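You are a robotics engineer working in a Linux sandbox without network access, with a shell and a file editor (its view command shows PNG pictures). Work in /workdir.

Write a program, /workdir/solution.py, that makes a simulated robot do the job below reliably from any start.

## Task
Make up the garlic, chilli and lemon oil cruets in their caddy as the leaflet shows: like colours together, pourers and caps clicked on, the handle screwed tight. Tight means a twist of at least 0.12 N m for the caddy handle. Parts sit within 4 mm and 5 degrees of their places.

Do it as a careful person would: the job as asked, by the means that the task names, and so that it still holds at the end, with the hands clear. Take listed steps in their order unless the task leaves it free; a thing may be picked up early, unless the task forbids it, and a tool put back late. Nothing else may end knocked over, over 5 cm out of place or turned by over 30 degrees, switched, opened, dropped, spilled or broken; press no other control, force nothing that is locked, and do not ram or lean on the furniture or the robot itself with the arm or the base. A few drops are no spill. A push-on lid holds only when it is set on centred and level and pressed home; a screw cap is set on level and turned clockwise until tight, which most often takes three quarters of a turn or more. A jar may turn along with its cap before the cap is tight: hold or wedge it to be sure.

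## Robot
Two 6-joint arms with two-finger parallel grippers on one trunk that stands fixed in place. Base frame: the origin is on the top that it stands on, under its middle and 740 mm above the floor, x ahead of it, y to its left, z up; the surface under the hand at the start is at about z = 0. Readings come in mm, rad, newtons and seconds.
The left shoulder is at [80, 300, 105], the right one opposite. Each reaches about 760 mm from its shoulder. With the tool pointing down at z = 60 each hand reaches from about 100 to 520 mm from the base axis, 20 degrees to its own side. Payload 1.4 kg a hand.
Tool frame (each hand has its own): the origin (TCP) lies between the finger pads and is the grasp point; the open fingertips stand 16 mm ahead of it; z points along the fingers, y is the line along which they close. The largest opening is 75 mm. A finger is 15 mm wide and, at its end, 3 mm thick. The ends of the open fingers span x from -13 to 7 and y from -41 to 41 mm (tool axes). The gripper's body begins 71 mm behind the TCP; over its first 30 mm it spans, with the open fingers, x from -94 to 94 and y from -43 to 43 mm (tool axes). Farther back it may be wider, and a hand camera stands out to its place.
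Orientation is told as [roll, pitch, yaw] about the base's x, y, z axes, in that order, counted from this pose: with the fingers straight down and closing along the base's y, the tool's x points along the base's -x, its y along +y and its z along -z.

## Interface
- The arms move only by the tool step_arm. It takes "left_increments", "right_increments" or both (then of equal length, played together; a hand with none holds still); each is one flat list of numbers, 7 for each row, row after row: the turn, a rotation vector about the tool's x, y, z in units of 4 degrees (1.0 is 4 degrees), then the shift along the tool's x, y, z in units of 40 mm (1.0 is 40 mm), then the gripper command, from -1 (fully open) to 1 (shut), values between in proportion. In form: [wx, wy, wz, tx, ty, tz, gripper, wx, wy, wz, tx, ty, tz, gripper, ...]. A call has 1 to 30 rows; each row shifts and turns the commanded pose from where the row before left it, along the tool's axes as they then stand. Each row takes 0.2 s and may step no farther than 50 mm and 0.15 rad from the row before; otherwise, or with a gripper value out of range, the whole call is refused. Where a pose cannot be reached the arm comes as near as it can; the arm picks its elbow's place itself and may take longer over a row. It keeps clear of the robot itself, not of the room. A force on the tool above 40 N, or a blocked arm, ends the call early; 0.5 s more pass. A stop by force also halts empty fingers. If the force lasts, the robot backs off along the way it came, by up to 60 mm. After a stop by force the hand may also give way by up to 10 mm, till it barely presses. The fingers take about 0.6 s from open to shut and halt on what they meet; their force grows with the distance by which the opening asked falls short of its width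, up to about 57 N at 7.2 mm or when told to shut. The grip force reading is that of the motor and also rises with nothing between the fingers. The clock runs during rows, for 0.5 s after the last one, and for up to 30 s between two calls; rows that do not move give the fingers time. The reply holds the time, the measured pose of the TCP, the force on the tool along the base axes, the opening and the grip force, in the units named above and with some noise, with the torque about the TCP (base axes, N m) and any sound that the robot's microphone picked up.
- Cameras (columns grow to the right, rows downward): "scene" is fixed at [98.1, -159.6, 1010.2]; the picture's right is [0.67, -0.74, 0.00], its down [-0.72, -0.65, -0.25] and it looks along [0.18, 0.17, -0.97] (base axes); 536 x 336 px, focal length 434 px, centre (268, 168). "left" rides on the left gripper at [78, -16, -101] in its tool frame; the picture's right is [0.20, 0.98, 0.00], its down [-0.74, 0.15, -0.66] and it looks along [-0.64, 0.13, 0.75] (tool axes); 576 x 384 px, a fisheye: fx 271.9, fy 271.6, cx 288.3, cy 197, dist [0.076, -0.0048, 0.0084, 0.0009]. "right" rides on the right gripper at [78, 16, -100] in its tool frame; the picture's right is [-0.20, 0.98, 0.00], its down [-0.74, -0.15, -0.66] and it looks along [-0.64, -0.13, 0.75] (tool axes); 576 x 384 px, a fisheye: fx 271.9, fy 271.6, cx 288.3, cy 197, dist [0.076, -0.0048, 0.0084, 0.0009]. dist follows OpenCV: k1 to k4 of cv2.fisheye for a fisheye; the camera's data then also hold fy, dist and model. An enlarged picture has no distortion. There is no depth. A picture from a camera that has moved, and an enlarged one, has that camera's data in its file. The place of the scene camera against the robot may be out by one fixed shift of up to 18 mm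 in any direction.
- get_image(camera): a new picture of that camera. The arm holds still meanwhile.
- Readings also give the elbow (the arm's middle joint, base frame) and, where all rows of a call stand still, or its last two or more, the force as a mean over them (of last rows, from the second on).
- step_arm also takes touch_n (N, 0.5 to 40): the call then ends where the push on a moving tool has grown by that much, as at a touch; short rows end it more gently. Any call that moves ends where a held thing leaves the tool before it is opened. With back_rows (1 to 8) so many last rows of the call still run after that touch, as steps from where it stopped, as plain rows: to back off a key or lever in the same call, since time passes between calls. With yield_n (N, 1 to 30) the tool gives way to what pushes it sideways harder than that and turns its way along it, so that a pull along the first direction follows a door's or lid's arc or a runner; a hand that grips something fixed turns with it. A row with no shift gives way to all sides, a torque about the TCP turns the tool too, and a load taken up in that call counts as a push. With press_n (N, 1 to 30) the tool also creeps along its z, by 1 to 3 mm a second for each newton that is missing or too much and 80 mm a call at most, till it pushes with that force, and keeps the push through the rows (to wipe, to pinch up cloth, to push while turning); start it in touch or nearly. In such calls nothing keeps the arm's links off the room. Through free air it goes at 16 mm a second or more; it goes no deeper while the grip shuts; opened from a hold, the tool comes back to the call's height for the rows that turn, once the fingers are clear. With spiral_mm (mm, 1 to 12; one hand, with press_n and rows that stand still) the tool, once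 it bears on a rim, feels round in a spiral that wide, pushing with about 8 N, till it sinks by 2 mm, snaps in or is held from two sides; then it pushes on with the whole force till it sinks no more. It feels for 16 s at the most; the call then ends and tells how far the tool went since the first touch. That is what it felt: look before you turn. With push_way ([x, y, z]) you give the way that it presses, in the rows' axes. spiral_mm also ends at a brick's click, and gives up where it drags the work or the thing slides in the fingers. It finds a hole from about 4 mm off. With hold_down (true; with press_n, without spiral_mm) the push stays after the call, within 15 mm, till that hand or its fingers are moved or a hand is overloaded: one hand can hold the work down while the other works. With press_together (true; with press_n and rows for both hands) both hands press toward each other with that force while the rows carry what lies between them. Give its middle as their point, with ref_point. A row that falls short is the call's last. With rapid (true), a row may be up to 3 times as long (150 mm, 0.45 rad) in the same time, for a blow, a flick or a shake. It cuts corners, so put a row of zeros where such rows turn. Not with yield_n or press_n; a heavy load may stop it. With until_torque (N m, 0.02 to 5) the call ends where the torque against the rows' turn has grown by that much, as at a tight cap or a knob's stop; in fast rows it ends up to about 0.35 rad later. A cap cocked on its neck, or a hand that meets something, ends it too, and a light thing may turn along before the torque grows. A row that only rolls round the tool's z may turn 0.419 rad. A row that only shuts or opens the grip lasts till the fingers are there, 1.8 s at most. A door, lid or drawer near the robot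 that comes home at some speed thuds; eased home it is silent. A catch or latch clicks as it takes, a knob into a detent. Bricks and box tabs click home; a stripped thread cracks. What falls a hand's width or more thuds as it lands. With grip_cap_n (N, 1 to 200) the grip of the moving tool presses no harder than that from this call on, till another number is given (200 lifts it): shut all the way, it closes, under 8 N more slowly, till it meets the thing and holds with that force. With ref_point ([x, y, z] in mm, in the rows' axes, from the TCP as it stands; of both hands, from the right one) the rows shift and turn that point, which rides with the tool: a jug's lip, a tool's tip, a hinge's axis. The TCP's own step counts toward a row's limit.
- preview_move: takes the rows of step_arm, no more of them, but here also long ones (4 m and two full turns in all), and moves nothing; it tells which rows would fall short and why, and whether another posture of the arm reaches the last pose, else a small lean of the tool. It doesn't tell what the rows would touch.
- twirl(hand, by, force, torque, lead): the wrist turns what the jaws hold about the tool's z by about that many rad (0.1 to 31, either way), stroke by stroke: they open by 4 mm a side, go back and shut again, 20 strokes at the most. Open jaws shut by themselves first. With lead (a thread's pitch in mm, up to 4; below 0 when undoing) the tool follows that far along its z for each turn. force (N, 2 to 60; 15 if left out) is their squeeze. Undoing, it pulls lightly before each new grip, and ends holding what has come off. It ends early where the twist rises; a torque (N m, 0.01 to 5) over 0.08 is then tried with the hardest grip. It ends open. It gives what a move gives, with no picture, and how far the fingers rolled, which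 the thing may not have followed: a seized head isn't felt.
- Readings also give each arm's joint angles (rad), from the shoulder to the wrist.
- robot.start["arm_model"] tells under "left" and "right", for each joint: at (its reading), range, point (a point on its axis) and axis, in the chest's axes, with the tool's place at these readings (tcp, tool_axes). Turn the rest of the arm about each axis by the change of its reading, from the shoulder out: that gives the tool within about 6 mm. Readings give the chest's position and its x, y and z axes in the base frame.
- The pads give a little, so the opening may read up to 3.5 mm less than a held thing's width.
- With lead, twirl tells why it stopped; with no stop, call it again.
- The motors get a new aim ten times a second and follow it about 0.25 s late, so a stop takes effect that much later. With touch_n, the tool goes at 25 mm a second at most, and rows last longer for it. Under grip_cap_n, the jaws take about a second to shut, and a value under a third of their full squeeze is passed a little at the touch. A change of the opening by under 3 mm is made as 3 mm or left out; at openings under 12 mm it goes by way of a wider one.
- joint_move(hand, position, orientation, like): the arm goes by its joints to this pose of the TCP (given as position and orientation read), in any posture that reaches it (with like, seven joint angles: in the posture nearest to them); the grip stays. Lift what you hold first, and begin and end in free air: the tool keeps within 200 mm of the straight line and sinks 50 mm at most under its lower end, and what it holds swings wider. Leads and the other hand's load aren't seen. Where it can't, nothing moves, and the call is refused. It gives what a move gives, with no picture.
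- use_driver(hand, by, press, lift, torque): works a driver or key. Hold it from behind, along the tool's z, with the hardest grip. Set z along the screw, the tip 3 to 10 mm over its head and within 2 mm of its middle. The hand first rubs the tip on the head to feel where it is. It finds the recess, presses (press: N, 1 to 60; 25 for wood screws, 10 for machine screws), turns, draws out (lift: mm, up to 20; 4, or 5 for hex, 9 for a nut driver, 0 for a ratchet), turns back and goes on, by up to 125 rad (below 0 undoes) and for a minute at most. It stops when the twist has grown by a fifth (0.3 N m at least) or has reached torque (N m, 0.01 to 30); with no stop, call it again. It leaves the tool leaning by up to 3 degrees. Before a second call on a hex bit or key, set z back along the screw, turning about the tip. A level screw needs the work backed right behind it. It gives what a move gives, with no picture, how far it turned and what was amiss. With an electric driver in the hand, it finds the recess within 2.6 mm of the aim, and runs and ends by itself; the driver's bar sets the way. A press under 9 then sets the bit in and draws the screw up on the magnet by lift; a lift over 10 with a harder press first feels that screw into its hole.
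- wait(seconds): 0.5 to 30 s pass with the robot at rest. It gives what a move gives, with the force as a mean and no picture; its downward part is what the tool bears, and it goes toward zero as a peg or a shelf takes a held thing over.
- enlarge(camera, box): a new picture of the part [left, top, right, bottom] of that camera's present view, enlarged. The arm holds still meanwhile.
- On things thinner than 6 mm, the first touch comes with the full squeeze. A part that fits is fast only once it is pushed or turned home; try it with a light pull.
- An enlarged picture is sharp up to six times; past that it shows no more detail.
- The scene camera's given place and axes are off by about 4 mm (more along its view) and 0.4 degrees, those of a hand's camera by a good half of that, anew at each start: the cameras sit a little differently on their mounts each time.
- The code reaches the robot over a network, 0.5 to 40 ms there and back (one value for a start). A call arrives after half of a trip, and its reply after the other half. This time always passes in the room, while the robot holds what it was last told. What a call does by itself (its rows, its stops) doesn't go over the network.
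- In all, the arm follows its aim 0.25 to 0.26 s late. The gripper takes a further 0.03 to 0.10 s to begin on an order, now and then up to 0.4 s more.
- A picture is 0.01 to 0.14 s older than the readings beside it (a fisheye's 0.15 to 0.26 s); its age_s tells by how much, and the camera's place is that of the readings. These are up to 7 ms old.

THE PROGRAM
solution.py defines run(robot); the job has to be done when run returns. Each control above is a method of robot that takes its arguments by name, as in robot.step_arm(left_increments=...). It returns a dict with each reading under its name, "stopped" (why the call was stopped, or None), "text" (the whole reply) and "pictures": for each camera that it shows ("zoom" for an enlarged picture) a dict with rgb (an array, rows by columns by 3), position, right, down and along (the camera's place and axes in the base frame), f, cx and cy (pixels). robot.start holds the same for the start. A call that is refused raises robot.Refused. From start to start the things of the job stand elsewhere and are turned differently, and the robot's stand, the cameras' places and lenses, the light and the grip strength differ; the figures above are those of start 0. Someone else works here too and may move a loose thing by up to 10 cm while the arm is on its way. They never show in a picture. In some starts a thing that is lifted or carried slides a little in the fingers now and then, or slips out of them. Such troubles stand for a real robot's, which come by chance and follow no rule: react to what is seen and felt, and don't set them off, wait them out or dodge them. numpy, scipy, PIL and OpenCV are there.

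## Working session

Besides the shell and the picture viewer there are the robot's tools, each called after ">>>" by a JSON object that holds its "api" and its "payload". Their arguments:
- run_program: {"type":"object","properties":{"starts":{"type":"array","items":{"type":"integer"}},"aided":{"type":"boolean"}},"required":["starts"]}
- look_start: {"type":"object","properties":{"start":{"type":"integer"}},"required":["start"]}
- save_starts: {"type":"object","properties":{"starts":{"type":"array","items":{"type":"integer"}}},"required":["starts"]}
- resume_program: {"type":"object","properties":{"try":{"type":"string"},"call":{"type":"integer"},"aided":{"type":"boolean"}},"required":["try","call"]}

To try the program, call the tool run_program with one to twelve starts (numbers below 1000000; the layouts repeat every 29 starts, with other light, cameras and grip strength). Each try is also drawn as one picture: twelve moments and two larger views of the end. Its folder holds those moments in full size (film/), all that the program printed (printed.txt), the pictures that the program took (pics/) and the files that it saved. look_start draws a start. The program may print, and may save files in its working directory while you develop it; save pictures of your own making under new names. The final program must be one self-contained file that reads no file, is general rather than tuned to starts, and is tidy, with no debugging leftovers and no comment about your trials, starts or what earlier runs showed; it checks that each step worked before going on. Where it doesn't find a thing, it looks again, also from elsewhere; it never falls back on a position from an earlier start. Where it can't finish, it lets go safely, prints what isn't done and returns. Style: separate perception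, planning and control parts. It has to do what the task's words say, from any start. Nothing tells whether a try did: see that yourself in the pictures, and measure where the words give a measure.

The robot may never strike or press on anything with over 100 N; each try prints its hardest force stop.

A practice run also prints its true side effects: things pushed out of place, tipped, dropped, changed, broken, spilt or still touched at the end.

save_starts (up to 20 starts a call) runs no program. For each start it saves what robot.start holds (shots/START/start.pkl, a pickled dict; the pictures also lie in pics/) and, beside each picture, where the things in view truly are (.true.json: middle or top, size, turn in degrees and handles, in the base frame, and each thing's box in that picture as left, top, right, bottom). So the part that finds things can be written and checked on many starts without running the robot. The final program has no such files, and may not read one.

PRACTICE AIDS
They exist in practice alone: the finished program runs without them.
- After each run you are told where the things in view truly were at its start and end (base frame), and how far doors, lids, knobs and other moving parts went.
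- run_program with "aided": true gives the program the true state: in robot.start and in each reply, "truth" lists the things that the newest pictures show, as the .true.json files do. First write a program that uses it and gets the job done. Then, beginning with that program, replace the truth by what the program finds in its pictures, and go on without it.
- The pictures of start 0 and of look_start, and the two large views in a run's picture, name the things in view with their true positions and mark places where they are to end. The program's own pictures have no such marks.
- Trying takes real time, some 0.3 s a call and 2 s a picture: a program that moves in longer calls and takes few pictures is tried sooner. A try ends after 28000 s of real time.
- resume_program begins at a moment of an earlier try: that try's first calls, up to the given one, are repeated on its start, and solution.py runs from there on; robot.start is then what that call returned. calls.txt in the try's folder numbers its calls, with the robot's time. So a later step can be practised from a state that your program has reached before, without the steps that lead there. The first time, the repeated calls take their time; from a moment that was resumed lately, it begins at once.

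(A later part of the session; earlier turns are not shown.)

```bash
cd /workdir && cat src/d_eyes.py
```

```text
# ======================================================================
# Perception: following and finding the parts in pictures
# ======================================================================

SEEN, HIDDEN, MISSING = "seen", "hidden", "missing"
WORK_AREA = np.array([(90.0, -640.0), (480.0, 560.0)])
SCAN_STEP = 3.0
NUDGES = np.array(list(itertools.product((-3, 0, 3), (-3, 0, 3), (0,))))
# Doubts of a guessed pose: of its height (mm), its lean and its heading (degrees).
STANDING, TURNED, SETTLED, FALLEN = (0.3, 0.2, 0), (0.3, 0.2, 20), (2, 3, 10), (6, 12, 12)


class Sighting(namedtuple("Sighting", "fit share rates breadth")):
    """A part's fit, the share of it in sight, its rates, and how widely it was sought."""

    @property
    def merit(self):
        return self.fit.matched - 0.003 * self.fit.surprise

    @property
    def convinces(self):
        """The wider the search, the more of the part has to match."""
        wide = ramp(self.breadth, 1, 4)
        return (self.fit.matched > 0.5 + 0.15 * wide and self.share > 0.15 + 0.15 * wide
                and self.fit.surprise < 25)

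    @property
    def identifies(self):
        """Whether it would do for a part that might be anywhere."""
        return self.merit > 0.63 and self.fit.tinted > 0.35 and self.share > 0.5

    @property
    def likeness(self):
        return self.merit * min(1, self.fit.tinted + 0.3) * self.share ** 0.25


class View:
    """A picture of a hand's camera, held against the belief."""

    def __init__(self, belief, tool, picture):
        self.belief, self.tool, self.picture = belief, tool, picture

    # ---- what should be in sight

    def in_sight(self, points, skip=None):
        """Which points (camera frame) are in the picture and behind no thing but skip."""
        camera = self.tool.camera
        clear = self.picture.holds(self.picture.project(points)) & (points[:, 2] > 10)
        rays, camera_pose = unit(points), camera.pose
        for tool in self.belief.tools.values():
            into = inverse(tool.pose) @ camera_pose
            clear[clear] = ~gripper_hides(tool.opening, into[:3, 3], apply(into, points[clear]))
        for other in self.belief.found_parts():
            if other is skip or other.kind == "tray":
                continue
            middle = apply(inverse(camera_pose), other.middle)
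            size = math.hypot(height_of(other.kind), width_of(other.kind)) / 2
            near = clear & (middle @ middle - (rays @ middle) ** 2 < size ** 2)
            if near.any():
                into = inverse(other.pose) @ camera_pose
                clear[near] = ~thing_hides(other.kind, into[:3, 3], apply(into, points[near]), 0.3)
        return clear

    def outline(self, part, seen_pose):
        """The part's outline that is in sight, and what share of the whole that is."""
        eye = inverse(seen_pose)[:3, 3]
        spacing = np.clip(3 * norm(eye) / self.picture.focal[0],
                          *np.array([0.04, 0.15]) * width_of(part.kind))
        whole = own_outline(part.kind, part.colour, eye, spacing)
        outline = subset(whole, self.in_sight(apply(seen_pose, whole.points), part))
        return outline, outline.trust.sum() / whole.trust.sum()

    def colour_shown(self, part, seen_pose=None):
        """The colour of what is taken for a part; PLAIN if too little of that faces the camera."""
        if part.colour == PLAIN:
            return PLAIN
        if seen_pose is None:
            seen_pose = inverse(self.tool.camera.pose) @ part.pose
        points, normals, areas = coloured_faces(part.kind)
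        eye, seen = inverse(seen_pose)[:3, 3], apply(seen_pose, points)
        areas = areas * ((unit(eye - points) * normals).sum(axis=1) > 0.4)
        areas *= self.in_sight(seen, part) & ~thing_hides(part.kind, eye, points, 1.5)
        if areas.sum() < 0.08:
            return PLAIN
        tints = areas @ sample(self.picture.maps(0.7)[0], self.picture.project(seen)[None])[0]
        vivid = max((RED, YELLOW), key=lambda colour: tints[colour])
        return vivid if tints[vivid] > 0.3 * areas.sum() else WHITE

    # ---- following

    def fit(self, part, search=True):
        """Draws the part's outline onto the picture, near where it is believed to be."""
        seen_pose, rates = self.belief.relation(part, self.tool.camera)
        spread = self.belief.spread(rates)
        outline, share = self.outline(part, seen_pose)
        if share < 0.15 or len(outline.points) < 14:
            return None
        starts, slack, breadth = [seen_pose], SCAN_STEP + 2, 0.0
        if search:
            starts, slack, breadth = likely_starts(self.picture, seen_pose, outline, spread)
        sightings = [self.fit_from(part, seen_pose, spread, start, slack) for start in starts]
        sightings = [Sighting(*each, rates, breadth) for each in sightings if each]
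        return max(sightings, key=lambda each: each.merit, default=None)

    def fit_from(self, part, seen_pose, spread, start, slack):
        """The fit that a search from the pose start ends in, and the share of it in sight."""
        for _ in range(3):
            outline, share = self.outline(part, start)
            if share < 0.15 or len(outline.points) < 14:
                return None
            fit = fit_outline(self.picture, seen_pose, outline, spread, start, slack)
            moved = apply(fit.pose, outline.points) - apply(start, outline.points)
            if np.abs(moved).max() < 1.5:
                break
            start, slack = fit.pose, 1.5
        return fit, share

    def follow(self, part):
        """Corrects the belief by the part's look; tells whether it was seen, hidden or missing."""
        sighting = self.fit(part)
        if sighting is None:
            return HIDDEN
        if sighting.merit < 0.7 and part.kind != "tray":
            before = self.belief.covariance.copy()
            self.doubt(part)
            wider = self.fit(part)
            if wider and wider.convinces and (wider.merit > sighting.merit + 0.1
                                              or not sighting.convinces):
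                sighting = wider
            else:
                self.belief.covariance = before
        if not sighting.convinces:
            return MISSING if sighting.share > 0.4 and sighting.merit < 0.5 else HIDDEN
        self.belief.learn(sighting.rates, sighting.fit.information, sighting.fit.pull)
        return SEEN

    def doubt(self, part):
        """Allows that the part has been nudged, or has slid in the fingers."""
        if part.seated:
            self.doubt(part.parent)
        elif part.held:
            pinch = self.belief.tools[part.parent.side].pose @ pose(UP * 8)
            self.belief.loosen(part, (4, 0.2, 4), (0.5, 6, 0.5), pinch)
        elif part.parent is not None:
            self.belief.loosen(part, (1.5, 1.5, 3), (2, 2, 0))
        elif part.kind in ("infuser", "handle") and part.upright:
            self.belief.loosen(part, (4, 4, 0.5), (3, 3, 0))
        elif part.upright:
            self.belief.loosen(part, (5, 5, 0), (0, 0, 4))
        else:
            self.belief.loosen(part, (5, 5, 1), (1, 1, 4), pose(part.middle))

    def follow_fingers(self):
        """Corrects the camera's mount by the look of the fingers."""
        seen_pose, rates = self.belief.relation(self.tool, self.tool.camera)
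        spread, outline = self.belief.spread(rates), finger_outline(self.tool.opening)
        starts, slack, _ = likely_starts(self.picture, seen_pose, outline, spread)
        fit = fit_outline(self.picture, seen_pose, outline, spread, starts[0], slack)
        if fit.matched > 0.7 and fit.surprise < 25:
            self.belief.learn(rates, fit.information, fit.pull)
            return True
        return False

    # ---- finding

    def spots(self, around, radius):
        """A grid of points of the table within radius of a place."""
        low = np.maximum(around[:2] - radius, WORK_AREA[0] - 60)
        high = np.minimum(around[:2] + radius, WORK_AREA[1] + [0, 60])
        x, y = np.meshgrid(*(np.arange(a, b, SCAN_STEP) for a, b in zip(low, high)))
        spots = np.column_stack([x.ravel(), y.ravel(), np.zeros(x.size)])
        return spots[np.hypot(*(spots - around)[:, :2].T) < radius]

    def promising(self, kind, colour, rest, spots):
        """Which shifts of the pose rest put a thing's coloured piece on its colour."""
        lathe, to_camera = SHAPES[kind][0], inverse(self.tool.camera.pose)
        radius, height = 0.85 * lathe.profile[:, 0].max(), np.median(lathe.profile[:, 1])
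        probes = np.array([radius * level(k * math.pi / 4) + UP * height for k in range(8)])
        points = apply(to_camera @ rest, probes) + (spots @ to_camera[:3, :3].T)[:, None]
        uv = self.picture.project(points)
        inside = (self.picture.holds(uv) & (points[..., 2] > 10)).sum(axis=1) >= 5
        if colour == PLAIN or not inside.any():
            return inside
        tints = self.picture.maps(1.4)[0]
        values = np.concatenate([sample(tints, chunk)[..., colour]
                                 for chunk in np.array_split(uv[inside], 1 + len(uv) // 30000)])
        inside[inside] = np.sort(values, axis=1)[:, -4:].mean(axis=1) > 0.4
        return inside

    def scan(self, kind, colour, rest, spots, pieces=None):
        """The best few matches of a thing in the pose rest, shifted to each spot: (score, pose)."""
        spots = spots[self.promising(kind, colour, rest, spots)]
        to_camera, scores = inverse(self.tool.camera.pose), np.zeros(len(spots))
        tiles = np.floor(spots[:, :2] / 60) @ [1000, 1]
        for tile in np.unique(tiles):
            chosen = tiles == tile
            middle = spots[chosen].mean(axis=0)
            seen_pose = to_camera @ shifted(rest, middle)
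            outline = own_outline(kind, colour, inverse(seen_pose)[:3, 3], 2.5, pieces)
            outline = subset(outline, slice(None, None, 1 + len(outline.points) // 70))
            scores[chosen] = shift_scores(self.picture, seen_pose, outline,
                                          (spots[chosen] - middle) @ to_camera[:3, :3].T, SCAN_STEP)
        best = []
        while len(best) < 4 and len(scores) and scores.max() > 0.2:
            spot = spots[scores.argmax()]
            best.append((scores.max(), shifted(rest, spot)))
            scores[np.linalg.norm(spots - spot, axis=1) < 12] = 0
        return best

    def caddy_guesses(self, spots):
        """Poses of the caddy: a vivid ring is found first, then the turn about that ring."""
        to_camera, guesses = inverse(self.tool.camera.pose), []
        for colour in (RED, YELLOW):
            for _, ring in self.scan("ring", colour, pose(UP * CADDY_FLOOR), spots)[:2]:
                for turn in np.arange(0, 360, 6) * DEG:
                    guess = ring @ pose(rotation=rot(UP * turn)) @ pose(-ring_place(colour))
                    seen_pose = to_camera @ guess
                    outline = joined([lathe_outline(lathe, inverse(seen_pose)[:3, 3], 8)
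                                      for lathe in SHAPES["caddy"][2:]])
                    scores = shift_scores(self.picture, seen_pose, outline,
                                          NUDGES @ to_camera[:3, :3].T, 5)
                    guesses.append((scores.max(), shifted(guess, NUDGES[scores.argmax()])))
        return guesses

    def heads(self, part, spots):
        """The best few places for the head of a fallen part, whichever way it points."""
        kind, matches, heads = part.kind, [], []
        for heading, lean in directions(36, not part.disturbed):
            rest = leaning_pose(kind, np.zeros(3), heading, lean)
            rest = shifted(rest, apply(rest, head_of(kind)) * [-1, -1, 0])
            matches += self.scan(kind, part.colour, rest, spots, pieces=1)
        eye = self.tool.camera.pose[:3, 3]
        for _, guess in sorted(matches, key=lambda match: -match[0]):
            ray = unit(apply(guess, head_of(kind)) - eye)
            if all(norm(ray - other) > 0.04 for other in heads) and self.is_open(part, guess):
                heads.append(ray)
        return heads[:4]

    def fallen_guesses(self, part, spots):
        """Poses of a fallen part: its head is found first, then the way it points from there."""
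        guesses = []
        for ray in self.heads(part, spots):
            ways = directions(80 + int(height_of(part.kind) ** 2 / 40), not part.disturbed)
            matches = [self.pointing(part, ray, heading, lean) for heading, lean in ways]
            kept = []
            for score, guess in sorted(matches, key=lambda match: -match[0]):
                if len(kept) < 6 and all(guess[:3, 2] @ other[:3, 2] < 0.96 for _, other in kept):
                    kept.append((score, guess))
            guesses += kept
        return guesses

    def pointing(self, part, ray, heading, lean):
        """How well a part matches that points this way, with its head on a ray: (score, pose)."""
        camera, kind = self.tool.camera.pose, part.kind
        guess = leaning_pose(kind, UP * TRAY_FLOOR / 2, heading, lean)
        to_head = apply(guess, head_of(kind)) - camera[:3, 3]
        seen_pose = inverse(camera) @ shifted(guess, ray * to_head[2] / ray[2] - to_head)
        outline = own_outline(kind, part.colour, inverse(seen_pose)[:3, 3], 2 + height_of(kind) / 30)
        outline = subset(outline._replace(trust=0 * outline.trust + 1), outline.outward.any(axis=1))
        scores = shift_scores(self.picture, seen_pose, outline, NUDGES, 2.5)
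        return scores.max(), camera @ shifted(seen_pose, NUDGES[scores.argmax()])

    def is_open(self, part, guess):
        """Whether what is seen at the head of a part in this pose is not the head of another."""
        eye = self.tool.camera.pose[:3, 3]
        far = eye + unit(apply(guess, head_of(part.kind)) - eye) * 2000
        for other in self.belief.found_parts():
            if other.kind in HANDLING and other.colour == part.colour != PLAIN:
                into = inverse(other.pose)
                if lathe_hides(SHAPES[other.kind][0], apply(into, eye), apply(into, [far]), 0)[0]:
                    return False
        return True

    def has_room(self, part, guess):
        """Whether a part could be there without running into a thing that has been found."""
        things = Obstacles()
        things.add(pose(), 55, 0, 1000)
        for other in self.belief.found_parts():
            if other.kind in ("caddy", *HANDLING):
                things.add_part(other)
        core = np.array([(*apply(guess, UP * z), 0.3 * radius) for radius, foot, top in BULK[part.kind]
                         for z in np.linspace(foot, top, 5)[1:-1]])
        return things.gaps(core).min() > 0

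    def suppose(self, part, guess, doubt):
        """Takes a part to be about in this pose, with a doubt of its height, lean and heading."""
        self.belief.put(part, None, guess)
        height, lean, heading = doubt
        self.belief.loosen(part, (60, 60, height), (lean, lean, heading), pose(part.middle))

    def try_out(self, part, guess, doubt):
        """The sighting of a part that is about in this pose; the belief stays as it is."""
        before = part.parent, part.local, self.belief.covariance.copy()
        self.suppose(part, guess, doubt)
        sighting = self.fit(part, search=False)
        part.parent, part.local, self.belief.covariance = before
        return sighting

    def adopt(self, part, guess, doubt):
        """Takes a part to be about in this pose, and corrects that by its look."""
        self.suppose(part, guess, doubt)
        sighting = self.fit(part, search=False)
        self.belief.learn(sighting.rates, sighting.fit.information, sighting.fit.pull)

    def guesses(self, part, around, radius):
        """Likely poses of a part, each with its doubt, in groups from the likeliest on."""
        def best(matches, count):
            ranked = [guess for _, guess in sorted(matches, key=lambda match: -match[0])]
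            return [guess for guess in ranked
                    if self.has_room(part, guess) and self.is_open(part, guess)][:count]

        spots, last = self.spots(around, radius), part.pose
        if part.kind == "caddy":
            yield [(last, TURNED)] * part.known
            yield [(guess, TURNED) for guess in best(self.caddy_guesses(spots), 5)]
            return
        yield [(last, SETTLED), (end_for_end(part.kind, last), SETTLED)] * part.known
        spots[:, 2] = TRAY_FLOOR / 2 if part.disturbed else TRAY_FLOOR
        yield [(guess, SETTLED if part.disturbed else STANDING)
               for guess in best(self.scan(part.kind, part.colour, pose(), spots), 5)]
        if part.disturbed and self.belief.seat_of(part)[0].located:
            seat, entry = self.belief.seat_pose(part), HANDLING[part.kind].entry
            if norm((seat[:3, 3] - around)[:2]) < 40:
                yield [(shifted(seat, UP * rise), SETTLED) for rise in (0, 4, min(entry, 12))]
        if part.disturbed or part.kind == "cap":
            spots[:, 2] = 0
            yield [(guess, FALLEN if part.disturbed else SETTLED)
                   for guess in best(self.fallen_guesses(part, spots), 24)]

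    def best_guess(self, part, around, radius):
        """The likeliest pose of a part within radius of a place: (likeness, pose, doubt) or None.

        A pose counts for less the farther off it is, and if the part would have to be
        propped up in it.
        """
        best = None
        for group in self.guesses(part, around, radius):
            for guess, doubt in group:
                sighting = self.try_out(part, guess, doubt)
                if not (sighting and sighting.identifies
                        and self.colour_shown(part, sighting.fit.pose) == part.colour):
                    continue
                where = self.tool.camera.pose @ sighting.fit.pose
                off = norm((apply(where, UP * height_of(part.kind) / 2) - around)[:2])
                likeness = (sighting.likeness - 0.03 * (doubt is FALLEN)
                            - 0.06 * math.sin(2 * lean_of(where)) ** 2
                            - 0.1 * (off / max(radius, 150)) ** 2)
                if best is None or likeness > best[0]:
                    best = likeness, guess, doubt
            if best and best[0] > 0.82:
                break
        return best

    def find(self, part, around, radius):
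        """Looks for a part within radius of a place; tells whether it is found now."""
        best = self.best_guess(part, around, radius)
        if best:
            self.adopt(part, *best[1:])
            part.found = True
        return part.found

    def reconsider(self, part):
        """Takes a loose part to lie otherwise, if that matches much better; tells whether so."""
        as_is, before = self.try_out(part, part.pose, SETTLED), part.pose
        part.found = False
        best = self.best_guess(part, part.middle, 15 + height_of(part.kind) / 2)
        part.found = True
        if not best or as_is and best[0] < as_is.likeness + 0.05:
            return False
        self.adopt(part, *best[1:])
        return steps_in(before, spun_like(before, part.pose), 6, 15 * DEG) > 1
```

```bash
cd /workdir && sed -n 1,330p src/e_plan.py
```

```text
# ======================================================================
# Planning: room for the arm
# ======================================================================

def finger_points():
    """Points on one finger, closed to the middle, as (x, y, z, radius)."""
    rows = []
    for z in (16, 11, 5, -2, -10, -19, -29, -40, -50, -60):
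        back = -8 - 0.9 * (16 - z)
        thick = np.interp(-z, [-15, 12, 24, 60], [3, 7.7, 12.4, 27])
        rows += [(x, y, z, 0) for x in np.linspace(back, 6.5, 2 + int((6.5 - back) / 12))
                 for y in (0, thick)]
    return np.array(rows)


FINGER_POINTS = finger_points()
HAND_BALLS = np.array(
    [(x, y, -72, 13) for x in (-80, -60, -40, -20, 0) for y in (-52, -31, -10, 10, 31, 52)]
    + [(x, y, -60, 8) for x in (-90, -78) for y in (-38, -25, -12, 0, 12, 25, 38)]
    + [(-44, 0, z, 36) for z in (-105, -135, -165)] + [(x, 0, -122, 13) for x in (5, 25, 45, 62)])
CAMERA_BALL = np.array([85, 18, -110, 24])
HAND_BOXES = [(-8, (8, 32), -12, 20), (-30, (30, 50), -60, -12), (-40, (48, 58), -90, -55),
              (-44, (30, 30), -205, -90), (50, (55, 36), -140, -82)]
UPPER_ARM_RADIUS = 48.0
JOINT_LEVERS = np.array([600, 600, 450, 330, 260, 140])
WALL = 660.0


def hand_balls(side, opening):
    """The hand in its tool's frame, as balls."""
    finger = FINGER_POINTS + [0, opening / 2, 0, 0]
    return np.vstack([finger, finger * [1, -1, 1, 1], HAND_BALLS,
                      CAMERA_BALL * [1, -1 if side == "left" else 1, 1, 1]])


def part_balls(kind, where):
    """A part with this pose, as balls along its axis."""
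    rows = []
    for radius, foot, top in BULK[kind]:
        for z in np.linspace(foot, top, 2 + int((top - foot) / 12)):
            rows += [(*apply(where, radius * level(k * math.pi / 4) + UP * z), 0) for k in range(8)]
    return np.array(rows)


def moved(balls, by):
    return np.column_stack([apply(by, balls[:, :3]), balls[:, 3]])


def link_balls(points):
    """The arm from its shoulder to its wrist, as balls; points are its joints."""
    shares = np.linspace(0, 1, 6)[:, None]
    middles = np.vstack([a + shares * (b - a) for a, b in zip(points[1:4], points[2:5])])
    return np.column_stack([middles, np.repeat([45, 45, 40], 6)])


def gap_to_line(balls, a, b):
    """How far the balls stay from the stretch between two points."""
    shares = np.clip((balls[:, :3] - a) @ (b - a) / norm(b - a) ** 2, 0, 1)[:, None]
    return (np.linalg.norm(balls[:, :3] - a - shares * (b - a), axis=1) - balls[:, 3]).min()


class Obstacles:
    """Upright boxes with rounded corners, each in a frame of its own."""

    def __init__(self):
        self.frames, self.sizes = np.zeros((0, 4, 4)), np.zeros((0, 5))

    def add(self, where, radius, foot, top, half=(0, 0)):
        self.frames = np.concatenate([self.frames, inverse(where)[None]])
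        self.sizes = np.vstack([self.sizes, [*half, radius, foot, top]])

    def add_part(self, part):
        if part.kind == "tray":
            for k in range(4):
                half = np.abs(level((k + 1) * math.pi / 2)[:2]) * (TRAY_HALF - 2)
                middle = level(k * math.pi / 2) * [*TRAY_HALF - 2, 0]
                self.add(part.pose @ pose(middle), 1, -10, TRAY_RIM, half)
            return
        for radius, foot, top in BULK[part.kind]:
            self.add(part.pose, radius, foot, top)

    def add_feet(self, belief):
        """The foot of each arm, and the room over its plate that the robot keeps clear of."""
        for tool in belief.tools.values():
            foot = tool.kinematics.base * [1, 1, 0]
            self.add(pose(foot), 56, 0, 170)
            self.add(pose(foot), 9, 0, 76, (34, 100))

    def gaps(self, balls):
        """How far each ball stays from the nearest obstacle."""
        local = balls[:, :3] @ self.frames[:, :3, :3].transpose(0, 2, 1) + self.frames[:, None, :3, 3]
        sizes = self.sizes[:, None]
        out = np.maximum(np.abs(local[..., :2]) - sizes[..., :2], 0)
        beside = np.hypot(out[..., 0], out[..., 1]) - sizes[..., 2]
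        above = np.maximum(sizes[..., 3] - local[..., 2], local[..., 2] - sizes[..., 4])
        apart = np.where((beside > 0) & (above > 0), np.hypot(beside, above),
                         np.maximum(beside, above))
        return apart.min(axis=0) - balls[:, 3]


def parking_joints(kinematics):
    """A posture high up and out of the way on the arm's own side."""
    azimuth = 0.45 * np.sign(kinematics.base[1])
    place = kinematics.base * [1, 1, 0] + 190 * level(azimuth) + UP * 300
    return kinematics.solve(pose(place, tool_rotation(azimuth, 50 * DEG)))


class Room:
    """What one arm has to keep clear of, and how much room it has in a posture.

    With alone, the other arm is taken to be parked, wherever it is now.
    """

    JOINT_MARGIN = 2.5 * DEG

    def __init__(self, belief, side, without=(), alone=False):
        self.belief, self.tool = belief, belief.tools[side]
        self.kinematics = self.tool.kinematics
        self.things, self.feet = Obstacles(), Obstacles()
        self.feet.add_feet(belief)
        self.add_fixtures()
        other = belief.tools[other_side(side)]
        self.add_arm(other.kinematics, parking_joints(other.kinematics) if alone else other.joints)
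        for part in belief.found_parts():
            if part not in without and part.root is not self.tool:
                self.things.add_part(part)
        held = belief.held_by(self.tool)
        self.load = np.zeros((0, 4)) if held is None else part_balls(held.kind, held.local)

    def add_fixtures(self):
        """The table, the camera's pole, the wall, and what stands behind and beyond the tray."""
        add, tray = self.things.add, self.belief.tray
        add(pose(), 5000, -500, -2)
        add(pose(), 55, 0, 1000)
        add(pose([WALL + 100, 0, 0]), 0, 0, 1000, (100, 2000))
        if tray.known:
            x, y, _ = tray.middle
            add(tray.pose, 0, -10, TRAY_FLOOR - 2, TRAY_HALF)
            add(pose([x + 345, y - 75, 0], rot([0, 0.3, 0])), 0, -100, 340, (191, 250))
            add(pose([400, y - 600, 0]), 0, 0, 70, (500, 300))
        else:
            add(pose([620, -280, 0], rot([0, 0.3, 0])), 0, -100, 340, (191, 400))

    def add_arm(self, kinematics, joints):
        tool, points, _ = kinematics.chain(joints)
        for a, b in zip([points[0] * [1, 1, 0], *points[1:4]], points[1:5]):
            self.things.add(pose(a, rot_onto(UP, unit(b - a))), 60, -40, norm(b - a) + 40)
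        for x, half, foot, top in HAND_BOXES:
            self.things.add(tool @ pose([x, 0, 0]), 10, foot, top, half)

    def cover_unknown(self, top):
        """Takes the whole table to be filled up to this height."""
        self.things.add(pose([600, 0, 0]), 0, -100, top, (460, 900))

    def joints(self, tool):
        """The true joint angles for a tool pose, and their least margin; None if out of reach."""
        joints = self.kinematics.solve(tool)
        if joints is None:
            return None, -1.0
        margin = self.margin(joints)
        return (joints if margin > self.JOINT_MARGIN else None), margin

    def margin(self, joints):
        """How far the joints are from their limits; only a close call is reckoned in full."""
        low, high = self.kinematics.limits.T
        for rounds in (0, 1):
            read = self.tool.joints_to_read(joints, rounds)
            margin = min((read - low).min(), (high - read).min(), read[2] - 28 * DEG)
            if not -2 * DEG < margin < 10 * DEG:
                break
        return margin

    def gap(self, joints, opening, loaded=True):
        """The least gap between the arm, with what it holds, and anything else."""
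        tool, points, _ = self.kinematics.chain(joints)
        hand = hand_balls(self.tool.side, opening)
        if loaded:
            hand = np.vstack([hand, self.load])
        hand = moved(hand, tool)
        return min(self.things.gaps(np.vstack([hand, link_balls(points)])).min(),
                   self.feet.gaps(hand).min(), gap_to_line(hand, *points[1:3]) - UPPER_ARM_RADIUS,
                   *(np.abs(joints - barred) @ JOINT_LEVERS - 80 for barred in self.tool.barred))

    def sight_gap(self, tool, target, spare):
        """How widely the camera's line of sight passes things, but for its last stretch."""
        eye = apply(tool, self.tool.camera.local[:3, 3])
        steps = np.arange(spare, max(norm(eye - target), spare + 1), 8.0)[:, None]
        line = target + steps * unit(eye - target)
        return self.things.gaps(np.column_stack([line, np.zeros(len(line))])).min()

    # ---- paths

    def leg_is_free(self, a, b, opening, needed):
        """Whether the straight way between two postures keeps the gap that needed asks for."""
        share = 0.0
        length = np.abs(b - a) @ JOINT_LEVERS + 1
        while share < 1:
            joints = a + share * (b - a)
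            gap = self.gap(joints, opening)
            spare = gap - needed(joints)
            if spare < 0:
                return False
            share += max(spare, 12) / length
        return True

    def path(self, goal, opening):
        """Postures that lead from the present one to goal, as roomily as can be; None if none do."""
        routes = (self.route(goal, opening, *room) for room in ((14, 0), (10, 40), (6, 90)))
        return next(filter(None, routes), None)

    def route(self, goal, opening, margin, grace):
        """A way to goal whose gaps widen to the margin, from so far beyond its ends on."""
        start = self.tool.joints
        ends = [(self.kinematics.chain(q)[0], self.gap(q, opening)) for q in (start, goal)]

        def needed(joints):
            here = self.kinematics.chain(joints)[0][:3, 3]
            return min(margin, *(gap - 1.5 + 0.12 * max(0, norm(here - end[:3, 3]) - grace)
                                 for end, gap in ends))

        def length(route):
            return sum(np.abs(b - a) @ [5, 4, 3, 2, 1.5, 1] for a, b in zip(route[:-1], route[1:]))

        ways_out, ways_in = ([None, *self.raised(end, opening, needed)] for end, _ in ends)
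        routes = [[q for q in (start, a, middle, b, goal) if q is not None]
                  for middle in (None, parking_joints(self.kinematics))
                  for a in ways_out for b in ways_in]
        known = {}
        for route in sorted(routes, key=length):
            legs = list(zip(route[:-1], route[1:]))
            if any(known.get((id(a), id(b))) is False for a, b in legs):
                continue
            for a, b in legs[::2] + legs[1::2]:
                if (id(a), id(b)) not in known:
                    known[id(a), id(b)] = self.leg_is_free(a, b, opening, needed)
                if not known[id(a), id(b)]:
                    break
            else:
                return route[1:]
        return None

    def raised(self, tool, opening, needed):
        """Free postures above a tool pose, tilted outward as far as the wrist needs it."""
        outward = level(heading_of(tool[:3, 3] - self.kinematics.base))
        postures = []
        for rise, back in itertools.product((35, 75, 120, 180, 240), (0, 70)):
            higher = shifted(tool, UP * rise - outward * back)
            for tilt in np.arange(0, 61, 10) * DEG:
                joints, _ = self.joints(turned(higher, np.cross(outward, UP) * tilt, higher[:3, 3]))
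                if joints is not None:
                    if self.gap(joints, opening) > needed(joints):
                        postures.append(joints)
                    break
        return postures


# ======================================================================
# Planning: grasps and views
# ======================================================================

# A way to hold a part: the tool's pose in the part's frame, the part's width there,
# and the turns of that pose about the part's axis that are worth a try.
Hold = namedtuple("Hold", "cost grasp width turns")
# A way to take a part: the arm, the hold's pose and width, the opening to come with,
# the least gap allowed on the way, how high above the part the hand first stops to
# look, the rests on the table that the part may be brought to (None if it goes to
# its seat), and the tool's pose over that place.
Pick = namedtuple("Pick", "cost side grasp width opening gap rise rests end",
                  defaults=(None, None))
# A pose on the table in which a part may be left, and the cost of going on from there.
Rest = namedtuple("Rest", "cost pose")
# A way to put a part down: the tool's poses from the end back to where it comes from.
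Placing = namedtuple("Placing", "cost way")
LEAST_GAP = 3.0
HOVER = 14.0


@contextmanager
def supposing(part, where):
    """Lets a part rest in this pose for the time being."""
    before = part.parent, part.local
    part.parent, part.local = None, where
    try:
        yield
    finally:
        part.parent, part.local = before


def grasp_at(height, tilt, reach):
    """The tool's pose on a part: tilted from its axis, the tips reaching so far past the axis."""
    rotation = tool_rotation(0, tilt)
    return pose(UP * height - rotation @ [-1, 0, FINGERTIP - reach], rotation)


def usual_grasp(kind, tilt, reach):
    """The grasp that is as low on a part as it may be when the part is put in its place."""
    grasp = grasp_at(0, tilt, reach)
    tips = apply(grasp, [(-5.6, 0, FINGERTIP), (5.6, 0, FINGERTIP)])
    return shifted(grasp, UP * (HANDLING[kind].lowest - tips[:, 2].min()))


def reach_for_depth(tilt, depth):
    """The reach with which a fingertip's leading corner lies so deep beyond a part's axis."""
    return (depth - 5.6 * abs(math.cos(tilt))) / max(abs(math.sin(tilt)), 0.4)


def downward_in(where):
    """The heading, in a part's own frame, of the side that faces down."""
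    return heading_of(-where[2, :3])


def spun(angle):
    return pose(rotation=rot(UP * angle))


class Planner:
    """Chooses arms, grasps, places to put things and places to look from."""

    HEADINGS = np.arange(0, 360, 15) * DEG
    TILTS = np.array([20, 25, 15, 30, 10, 35, 40, 45, 50, 0, -10, -20]) * DEG
    STEEP_TILTS = np.array([55, 50, 45, 60, 65, 40, 30, 20, 10]) * DEG
    PITCHES = np.array([0, 15, -15, 30, -30, 45, -45]) * DEG
    DEPTHS = [(0, 8), (0.2, 6), (1.4, 3.5), (4, 2)]
    ROLLS = np.array([0, 20, -20, 40, -40]) * DEG
    AWKWARD = 9.0

    def __init__(self, belief):
        self.belief = belief
```

```bash
cd /workdir && sed -n 330,620p src/e_plan.py; cat src/f_control.py
```

```text
        self.belief = belief
        self.random = np.random.default_rng(0)

    @staticmethod
    def posture_cost(room, tools):
        """How awkward the tool poses are for the arm; None if one is out of reach."""
        cost = 0.0
        for tool in tools:
            joints, margin = room.joints(tool)
            if joints is None:
                return None
            cost = max(cost, 3 * ramp(margin, 14 * DEG, 2 * DEG) ** 2
                       + 0.25 * (joints[4] - math.pi / 2) ** 2 + 0.08 * joints[5] ** 2)
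        return cost

    @staticmethod
    def crowding_cost(room, tools, opening, least, limit):
        """The cost of coming near things at these poses; None if too near or beyond limit."""
        cost = 0.0
        for tool in tools:
            gap = room.gap(room.kinematics.solve(tool), opening, False) if limit > 0 else -math.inf
            cost = max(cost, 0.15 * max(0, 7.5 - gap) ** 2)
            if gap < least or cost >= limit:
                return None
        return cost

    def station(self, room, options, openings, least, limit):
        """The cheapest of the options (cost, tool poses, point to see) with one of the openings.

        Each opening comes with its cost. Gives (cost, index, opening), or None if
        none costs less than limit.
        """
        ranked = []
        for index, (cost, tools, _) in enumerate(options):
            awkward = self.posture_cost(room, tools) if cost < limit else None
            if awkward is not None:
                ranked.append((cost + awkward, index))
        best = None
        for cost, index in sorted(ranked):
            if cost >= limit:
                break
            _, tools, target = options[index]
            cost += 1.5 * ramp(room.sight_gap(tools[0], target, 38), 10, -10)
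            for extra, opening in openings:
                crowding = self.crowding_cost(room, tools, opening, least, limit - cost - extra)
                if crowding is not None:
                    limit = cost + extra + crowding
                    best = limit, index, opening
        return best

    # ---- putting down

    def ways_to_seat(self, room, part, grasp):
        """The handle comes in sideways between two cruets, the other parts from above."""
        handling, seat = HANDLING[part.kind], self.belief.seat_pose(part)
        top = UP * (handling.clear + HOVER)
        tracks = [[0 * top, top / 3, 2 * top / 3, top]]
        if part.kind == "handle":
            gaps = [seat[:3, :3] @ -unit(ring_place(colour) * [1, 1, 0]) for colour in COLOURS]
            tracks = [[0 * top, top, top + 50 * gap, top + 105 * gap] for gap in gaps]
            tracks = [track for track in tracks if room.things.gaps(
                part_balls(part.kind, shifted(seat, track[-1]))).min() > 8]
        for track, heading in itertools.product(tracks, self.HEADINGS):
            yield (0, [shifted(seat @ spun(heading) @ grasp, shift) for shift in track],
                   apply(seat, UP * handling.entry))

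    def ways_to_rest(self, part, grasp, rests):
        """A squat part may be let go leaning, where the hand could not stand it upright."""
        most = HANDLING[part.kind].rights
        for rest in rests:
            lying, floor = lean_of(rest.pose) > 25 * DEG, lowest_of(part.kind, rest.pose)
            fingers_down = downward_in(rest.pose) - heading_of(grasp[:3, 2]) if lying else 0
            for share in (0,) if lying or not most else (0, -0.4, 0.4, -0.7, 0.7, -1, 1):
                lean = pose(rotation=rot(grasp[:3, 1] * share * most))
                for turn in self.HEADINGS + fingers_down:
                    end = set_on(part.kind, rest.pose @ spun(turn) @ lean, floor)
                    if (end @ grasp)[2, 2] < -0.3:
                        yield (rest.cost + 2 * share ** 2,
                               [shifted(end @ grasp, UP * up) for up in (0, 20, 45)], end[:3, 3])

    def placing(self, room, part, grasp, width, rests, limit=math.inf):
        """The best way to bring a part in this grasp to one of the rests, or else its seat."""
        options = list(self.ways_to_seat(room, part, grasp) if rests is None
                       else self.ways_to_rest(part, grasp, rests))
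        best = self.station(room, options, [(0, width + 10)], LEAST_GAP, limit)
        return best and Placing(best[0], options[best[1]][1])

    def clutter(self, part):
        """What a part left on the table has to stay clear of; the handle may lie across a rim."""
        things, rims = Obstacles(), part.kind != "handle"
        if rims:
            things.add(pose(self.belief.cruet_tray), CRUET_TRAY_RADIUS, 0, TRAY_RIM)
        things.add_feet(self.belief)
        for other in self.belief.found_parts():
            if other is not part and (rims or other.kind != "tray"):
                things.add_part(other)
        return things

    def free_spots(self, part, count):
        """Some clear spots between the middles of the trays, the roomiest first."""
        belief, chosen = self.belief, []
        x, y = np.meshgrid(np.arange(190, 341, 10.0),
                           np.arange(belief.tray.middle[1] - 60, belief.cruet_tray[1], 10))
        spots = np.column_stack([x.ravel(), y.ravel(), np.zeros(x.size)])
        spots[:, 2] = belief.floor_heights(spots)
        gaps = self.clutter(part).gaps(np.column_stack([spots + UP * 4, np.zeros(len(spots))]))
        merits = np.minimum(gaps, 80) - 0.03 * np.linalg.norm(spots - part.middle, axis=1)
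        merits[gaps < width_of(part.kind) / 2 + 14] = -math.inf
        while len(chosen) < count and merits.max() > -math.inf:
            chosen.append(spots[merits.argmax()])
            merits[np.linalg.norm(spots - chosen[-1], axis=1) < 45] = -math.inf
        return chosen

    def lying_poses(self, part):
        """Poses of the part on its side, at free spots and turned every way."""
        things = self.clutter(part)
        poses = (lying_pose(part.kind, spot, heading)
                 for spot in self.free_spots(part, 6) for heading in self.HEADINGS[::2])
        return [where for where in poses if things.gaps(part_balls(part.kind, where)).min() > 7]

    def useful_rests(self, part, poses, onward_rests, count):
        """The first few of the poses from which the part can be taken on."""
        rests = []
        for where in poses:
            with supposing(part, where):
                onward = self.pick(part, onward_rests)
            if onward:
                rests.append(Rest(onward.cost, where))
            if len(rests) == count:
                break
        return [rest._replace(cost=rest.cost - min(r.cost for r in rests)) for rest in rests]

    def any_rests(self, part):
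        """Rests for a held part that cannot be brought to where it was meant to go."""
        rests = []
        if part.kind != "handle":
            rests += [Rest(0, pose(spot)) for spot in self.free_spots(part, 5)]
        if part.kind != "cruet" or not part.upright:
            rests += [Rest(6, where) for where in self.lying_poses(part)]
        return rests

    @staticmethod
    def stroke(room, tool, axis):
        """How far the hand can swing about the handle: counter-clockwise, and clockwise."""
        ends, opening = [], HANDLING["handle"].width + 12
        for way in (1, -1):
            angle = 0.0
            while angle < 80 * DEG:
                joints, margin = room.joints(turned(tool, UP * way * (angle + 4 * DEG), axis))
                if margin < 5 * DEG or room.gap(joints, opening, False) < 5:
                    break
                angle += 4 * DEG
            ends.append(angle)
        return ends

    # ---- picking up

    def holds(self, part, to_lay):
        """Holds that suit the way the part rests; there are more if it is only to be laid down."""
        kind, width, lean = part.kind, HANDLING[part.kind].width, lean_of(part.pose)
        if part.upright:
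            best_tilt = (10 if HANDLING[kind].push else 20) * DEG
            for tilt in self.TILTS:
                yield Hold(4 * (tilt - best_tilt) ** 2, usual_grasp(kind, tilt, 7), width,
                           self.HEADINGS)
            return
        for (cost, depth), way in itertools.product(self.DEPTHS, (1, -1)):
            turns = downward_in(part.pose) + (way < 0) * math.pi + self.ROLLS
            if lean > 160 * DEG:
                turns = self.HEADINGS
            for tilt in way * self.STEEP_TILTS[np.abs(self.STEEP_TILTS - lean) < 55 * DEG]:
                grasp = usual_grasp(kind, tilt, reach_for_depth(tilt, depth))
                yield Hold(cost, grasp, width, turns)
                if kind == "cap":
                    yield Hold(cost + 1.5, shifted(grasp, UP * 4), width, turns)
            for (height, across), pitch in itertools.product(OTHER_HOLDS[kind] * to_lay, self.PITCHES):
                tilt = way * min(lean + pitch, 150 * DEG)
                yield Hold(cost, grasp_at(height, tilt, reach_for_depth(tilt, depth)), across, turns)
            if to_lay and kind == "cap":
                by_ends = grasp_at(0, math.pi / 2, depth)
                by_ends = pose(head_of(kind), rot([way * math.pi / 2, 0, 0])) @ by_ends
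                yield Hold(cost + 1, by_ends, height_of(kind), downward_in(part.pose) + self.PITCHES)

    def picking(self, room, part, hold, gap, limit):
        """The best way for one arm to come at a part for this hold, or None."""
        height = hold.grasp[2, 3]
        rise = max(45.0, height_of(part.kind) - height + 30) if part.upright else 45.0
        grasps = [spun(turn) @ hold.grasp for turn in hold.turns]
        options = [(0 if part.upright else 4 * (part.pose @ grasp)[2, 1] ** 2,
                    [shifted(part.pose @ grasp, UP * up) for up in (0, 10, 25, rise)],
                    apply(part.pose, UP * height)) for grasp in grasps]
        snug = hold.width + 5 * (part.kind == "infuser")
        best = self.station(room, options, [(0, snug + 16), (0.5, snug + 11), (1.5, snug + 7)],
                            gap, limit)
        return best and Pick(best[0], room.tool.side, grasps[best[1]], hold.width, best[2], gap, rise)

    def pick(self, part, rests, gap=LEAST_GAP):
        """The best pick after which the same hand can bring the part to a rest or its seat."""
        best, to_lay = None, bool(rests) and lean_of(rests[0].pose) > 25 * DEG
        for side in SIDES:
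            room, room_after = (Room(self.belief, side, gone, alone=True) for gone in ([], [part]))
            for hold in self.holds(part, to_lay):
                limit = (best.cost if best else math.inf) - hold.cost
                pick = limit > 0 and self.picking(room, part, hold, gap, limit)
                placing = pick and self.placing(room_after, part, pick.grasp, hold.width, rests,
                                                limit - pick.cost)
                if placing:
                    best = pick._replace(cost=hold.cost + pick.cost + placing.cost, rests=rests,
                                         end=placing.way[-1])
        return best

    def still_fits(self, part, plan):
        """Whether a pick can be made, now that more is known of where things are."""
        room = Room(self.belief, plan.side)
        joints, _ = room.joints(part.pose @ plan.grasp)
        return joints is not None and room.gap(joints, plan.opening) > plan.gap - 1.5

    def next_pick(self, part):
        """The pick that gets a part on: to its seat if it can, else to a better rest.

        A fallen part that has to be pressed home is stood up first. One that lies
        awkwardly is first laid down elsewhere. Tight gaps are the last resort.
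        """
        must_stand = not part.upright and HANDLING[part.kind].push > 0
        onward, pick = None, None if must_stand else self.pick(part, None)
        if must_stand or part.upright and pick is None and part.kind != "handle":
            onward = self.useful_rests(part, map(pose, self.free_spots(part, 12)), None, 4)
            pick = self.pick(part, onward)
        if pick and (part.upright or pick.cost < self.AWKWARD * (1 + part.rested)):
            return pick
        laid = [] if part.upright else self.useful_rests(part, self.lying_poses(part), onward, 8)
        return (self.pick(part, laid) or pick or self.pick(part, onward, 0)
                or self.pick(part, laid, 0))

    # ---- views

    def high_postures(self, room, count):
        """Free postures, drawn at random, in which the camera looks down on the table."""
        draw, base = self.random.uniform, room.kinematics.base
        for _ in range(count):
            azimuth = draw(-1.5, 1.0) * np.sign(base[1])
            place = base * [1, 1, 0] + draw(90, 450) * level(azimuth) + UP * draw(130, 330)
            rotation = tool_rotation(azimuth, draw(5, 45) * DEG) @ rot(UP * draw(-2, 2))
            rotation = rot(level(azimuth) * draw(-0.5, 0.5)) @ rotation
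            joints, _ = room.joints(pose(place, rotation))
            if joints is not None:
                yield joints, pose(place, rotation)

    def sight_worth(self, tool, tool_pose, points, best_distance):
        """How well the camera would see each point from this tool pose, from 0 to 1."""
        camera = tool_pose @ tool.camera.local
        seen = apply(inverse(camera), points)
        uv, distance = tool.lens.project(seen), np.linalg.norm(seen, axis=1)
        inside = np.minimum(uv, tool.lens.size - uv).min(axis=1)
        steep = (camera[2, 3] - points[:, 2]) / distance
        hidden = gripper_hides(tool.opening, tool.camera.local[:3, 3],
                               apply(tool.camera.local, seen), 8)
        slanting = np.interp(steep, (0.25, 0.6, 0.85, 0.95), (0, 1, 1, 0.3))
        return (ramp(inside, 15, 45) * slanting * ~hidden * (seen[:, 2] > 0)
                * np.minimum(1, (best_distance / distance) ** 2))

    def view(self, rooms, points, weights, like=None):
        """Arms and postures that would see most of the weighted points, best first.

        Postures near the one given as like are much preferred.
        """
        views = []
        for room in rooms:
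            tool = room.tool
            for joints, tool_pose in self.high_postures(room, 500):
                worth = weights @ self.sight_worth(tool, tool_pose, points, 330)
                if like is not None:
                    worth *= math.exp(-np.abs(joints - like) @ [1.5, 1.5, 1, 1, 0.7, 0.5])
                views.append((worth * (1 - 0.03 * np.abs(joints - tool.joints).sum()), room, joints))
        views.sort(key=lambda view: -view[0])
        return ((room, joints) for _, room, joints in views
                if room.gap(joints, room.tool.opening) > 20)

    def close_view(self, room, sight, target, taken):
        """Free postures that see a target past all in sight, across the lines taken; best first."""
        tool, views = room.tool, []
        for joints, tool_pose in self.high_postures(room, 2500):
            line = unit(apply(tool_pose, tool.camera.local[:3, 3]) - target)
            fresh = min((1 - (line @ other) ** 2 for other in taken), default=1)
            worth = self.sight_worth(tool, tool_pose, target[None], 220)[0] * (0.05 + fresh)
            if worth > 0:
                views.append((worth * (1 - 0.03 * np.abs(joints - tool.joints).sum()),
                              joints, tool_pose))
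        views.sort(key=lambda view: -view[0])
        return (joints for _, joints, tool_pose in views
                if sight.sight_gap(tool_pose, target, 22) > 7 and room.gap(joints, tool.opening) > 20)


# ======================================================================
# Control: moving the arms and taking pictures
# ======================================================================

class Setback(Exception):
    """A step did not go as planned; the job takes stock and tries anew."""


class Blocked(Setback):
    """The arm gets no farther the way that it was going."""


def eased(count):
    """Shares of a way, one for each row, that start and end gently."""
    shares = np.arange(1, count + 1) / count
    return shares ** 2 * (3 - 2 * shares)


def shortfall(reply):
    """By how many mm the robot cut a move short, to keep clear of itself."""
    misses = re.findall(r"would meet [^;]*; short by ([\d.]+) mm", reply["text"])
    return max(map(float, misses), default=0.0)


class Arm:
    """One arm. Goals are true poses; the belief turns them into what the motors are told."""

    ROW_SHIFT, ROW_TURN, SWING_TURN = 42.0, 0.135, 0.09

    def __init__(self, robot, belief, side):
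        self.robot, self.belief, self.side = robot, belief, side
        self.tool = belief.tools[side]
        self.asked = MAX_OPENING
        self.wood = wood_colour(robot.start["pictures"][side]["rgb"])
        self.clicks = 0

    def take(self, reply):
        self.clicks += any(sound in str(reply.get("heard")) for sound in ("snap", "click"))
        for side, tool in self.belief.tools.items():
            self.belief.take_reading(side, read_pose(reply, side))
            tool.opening = reply[side + "_width"]
        return reply

    def send(self, changes, still=1, opening=None, **options):
        """Moves the tool by these changes of pose, a row for each; tells why it stopped, if so.

        A new opening is taken on half way.
        """
        twists = [twist_of(change) for change in changes] + [np.zeros(6)] * still
        rows = []
        for twist in twists:
            if opening is not None and len(rows) >= len(changes) // 2:
                self.asked = float(np.clip(opening, 0, MAX_OPENING))
            rows.append([*twist[3:] / (4 * DEG), *twist[:3] / 40, 1 - 2 * self.asked / MAX_OPENING])
        for first in range(0, len(rows), 30):
            flat = [round(float(value), 5) for row in rows[first:first + 30] for value in row]
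            try:
                reply = self.take(self.robot.step_arm(**{self.side + "_increments": flat},
                                                      **options))
            except self.robot.Refused as refusal:
                raise Setback(f"a move was refused: {refusal}") from None
            if shortfall(reply) > 3:
                self.tool.barred.append(self.tool.joints)
                raise Blocked(f"the {self.side} arm would meet the robot")
            if reply["stopped"]:
                return reply["stopped"]
        return None

    def trace(self, readings, start=None, **options):
        """Moves the tool through these poses, as they would be read."""
        poses = [self.tool.reading if start is None else start, *readings]
        return self.send([inverse(a) @ b for a, b in zip(poses[:-1], poses[1:])], **options)

    def to_read(self, goal):
        reading = self.tool.pose_to_read(goal)
        if reading is None:
            raise Setback("a pose is out of reach")
        return reading

    def follow(self, route, opening=None):
        """Goes through these true postures, straight in the joints from one to the next."""
        chain, readings = self.tool.kinematics.chain, []
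        stops = [self.tool.read_joints, *map(self.tool.joints_to_read, route)]
        for a, b in zip(stops[:-1], stops[1:]):
            coarse = [chain(a + share * (b - a))[0] for share in np.linspace(0, 1, 9)]
            steps = 8 * max(steps_in(p, q, self.ROW_SHIFT, self.ROW_TURN)
                            for p, q in zip(coarse[:-1], coarse[1:]))
            readings += [chain(a + share * (b - a))[0] for share in eased(int(1.5 * steps) + 2)]
        stopped = self.trace(readings, opening=opening)
        if stopped or steps_in(self.tool.reading, readings[-1], 15, 5 * DEG) > 1:
            raise Setback(f"the {self.side} arm did not get through: {stopped}")

    def slide(self, goal, step=20.0, **options):
        """Goes straight to a true pose."""
        here, there = self.tool.reading, self.to_read(goal)
        count = int(1.5 * steps_in(here, there, step, step / 250)) + 1
        stopped = self.trace([between(here, there, share) for share in eased(count)], **options)
        if stopped:
            raise Blocked(f"the {self.side} hand was stopped: {stopped}")

    def lift(self, height):
        self.slide(shifted(self.tool.pose, UP * height))

    def miss(self, goal, point):
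        """How far a point that rides with the tool is from where the goal puts it."""
        return apply(goal @ inverse(self.tool.pose), point) - point

    def settle(self, goal, point=None, within=0.35, tries=4):
        """Nudges the tool, against the joints' friction, till it stands at the goal.

        It gives up on something in its way before it presses hard.
        """
        riding = np.zeros(3) if point is None else apply(inverse(self.tool.pose), point)
        unheeded = np.zeros(3)
        for _ in range(tries):
            miss = self.miss(goal, apply(self.tool.pose, riding))
            miss[2] -= np.clip(miss[2], -1, 1)
            square = steps_in(self.tool.pose, goal, math.inf, 0.8 * DEG) < 1
            if square and norm(miss * [1, 1, 0.6]) < within:
                return
            aim = shifted(self.tool.pose, miss) if square else goal
            self.slide(aim)
            unheeded += aim[:3, 3] - self.tool.pose[:3, 3]
            if norm(unheeded) > 10:
                self.slide(shifted(self.tool.pose, -unheeded))
                raise Blocked(f"the {self.side} hand meets something")

    def set_opening(self, opening):
        self.send([], still=3, opening=opening)
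        return self.tool.opening

    def press(self, point, most):
        """Pushes straight down through a point, harder and harder, till it clicks."""
        start = command = self.tool.reading
        point, clicks = apply(start @ inverse(self.tool.pose), point), self.clicks
        for force in np.arange(3, most + 1, 3):
            here = shifted(start, UP * (self.tool.reading[2, 3] - start[2, 3]))
            if norm(self.tool.reading[:3, 3] - here[:3, 3]) > 6:
                break
            aim = self.tool.kinematics.aim_for(here, -force * UP, point)
            stopped = self.send([inverse(command) @ aim], still=0)
            command = self.tool.reading if stopped else aim
            if stopped or self.clicks > clicks:
                break
        here = shifted(start, UP * (self.tool.reading[2, 3] - start[2, 3]))
        self.trace([between(command, here, share) for share in eased(4)], command)

    def swing(self, axis, angle, push=0.0, **options):
        """Turns the tool about an upright axis through a point, pushing down on it meanwhile.

        Tells why it stopped, if so.
        """
        start = self.tool.pose
        point = apply(self.tool.reading @ inverse(start), axis)
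        shares = np.r_[0, eased(int(1.5 * abs(angle) / self.SWING_TURN) + 1), 1]
        readings = [self.to_read(turned(start, UP * angle * share, axis)) for share in shares]
        aims = [self.tool.kinematics.aim_for(each, -push * UP, point) for each in readings[:-1]]
        return self.trace([*aims, readings[-1]], **options)

    def twist(self, count=1):
        """How hard the tool is held back from turning clockwise, in N m."""
        return np.mean([self.take(self.robot.wait(seconds=0.5))[self.side + "_torque"][2]
                        for _ in range(count)])

    def look(self, focus=None):
        """A view from where the hand stands, enlarged around these points if they are few."""
        box = None if focus is None else self.box_around(focus)
        if box is None:
            reply = self.robot.get_image(camera=self.side)
        else:
            reply = self.robot.enlarge(camera=self.side, box=box)
        picture = Picture(next(iter(reply["pictures"].values())), self.wood)
        return View(self.belief, self.tool, picture)

    def box_around(self, points):
        lens = self.tool.lens
        uv = np.clip(lens.project(apply(inverse(self.tool.camera.pose), points)), 0, lens.size)
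        low, high = uv.min(axis=0), uv.max(axis=0)
        side = max(110, (high - low).max() + 30)
        if side > 330:
            return None
        corner = np.clip((low + high - side) / 2, 0, lens.size - side).astype(int)
        return [int(v) for v in (*corner, *(corner + int(side)))]
```

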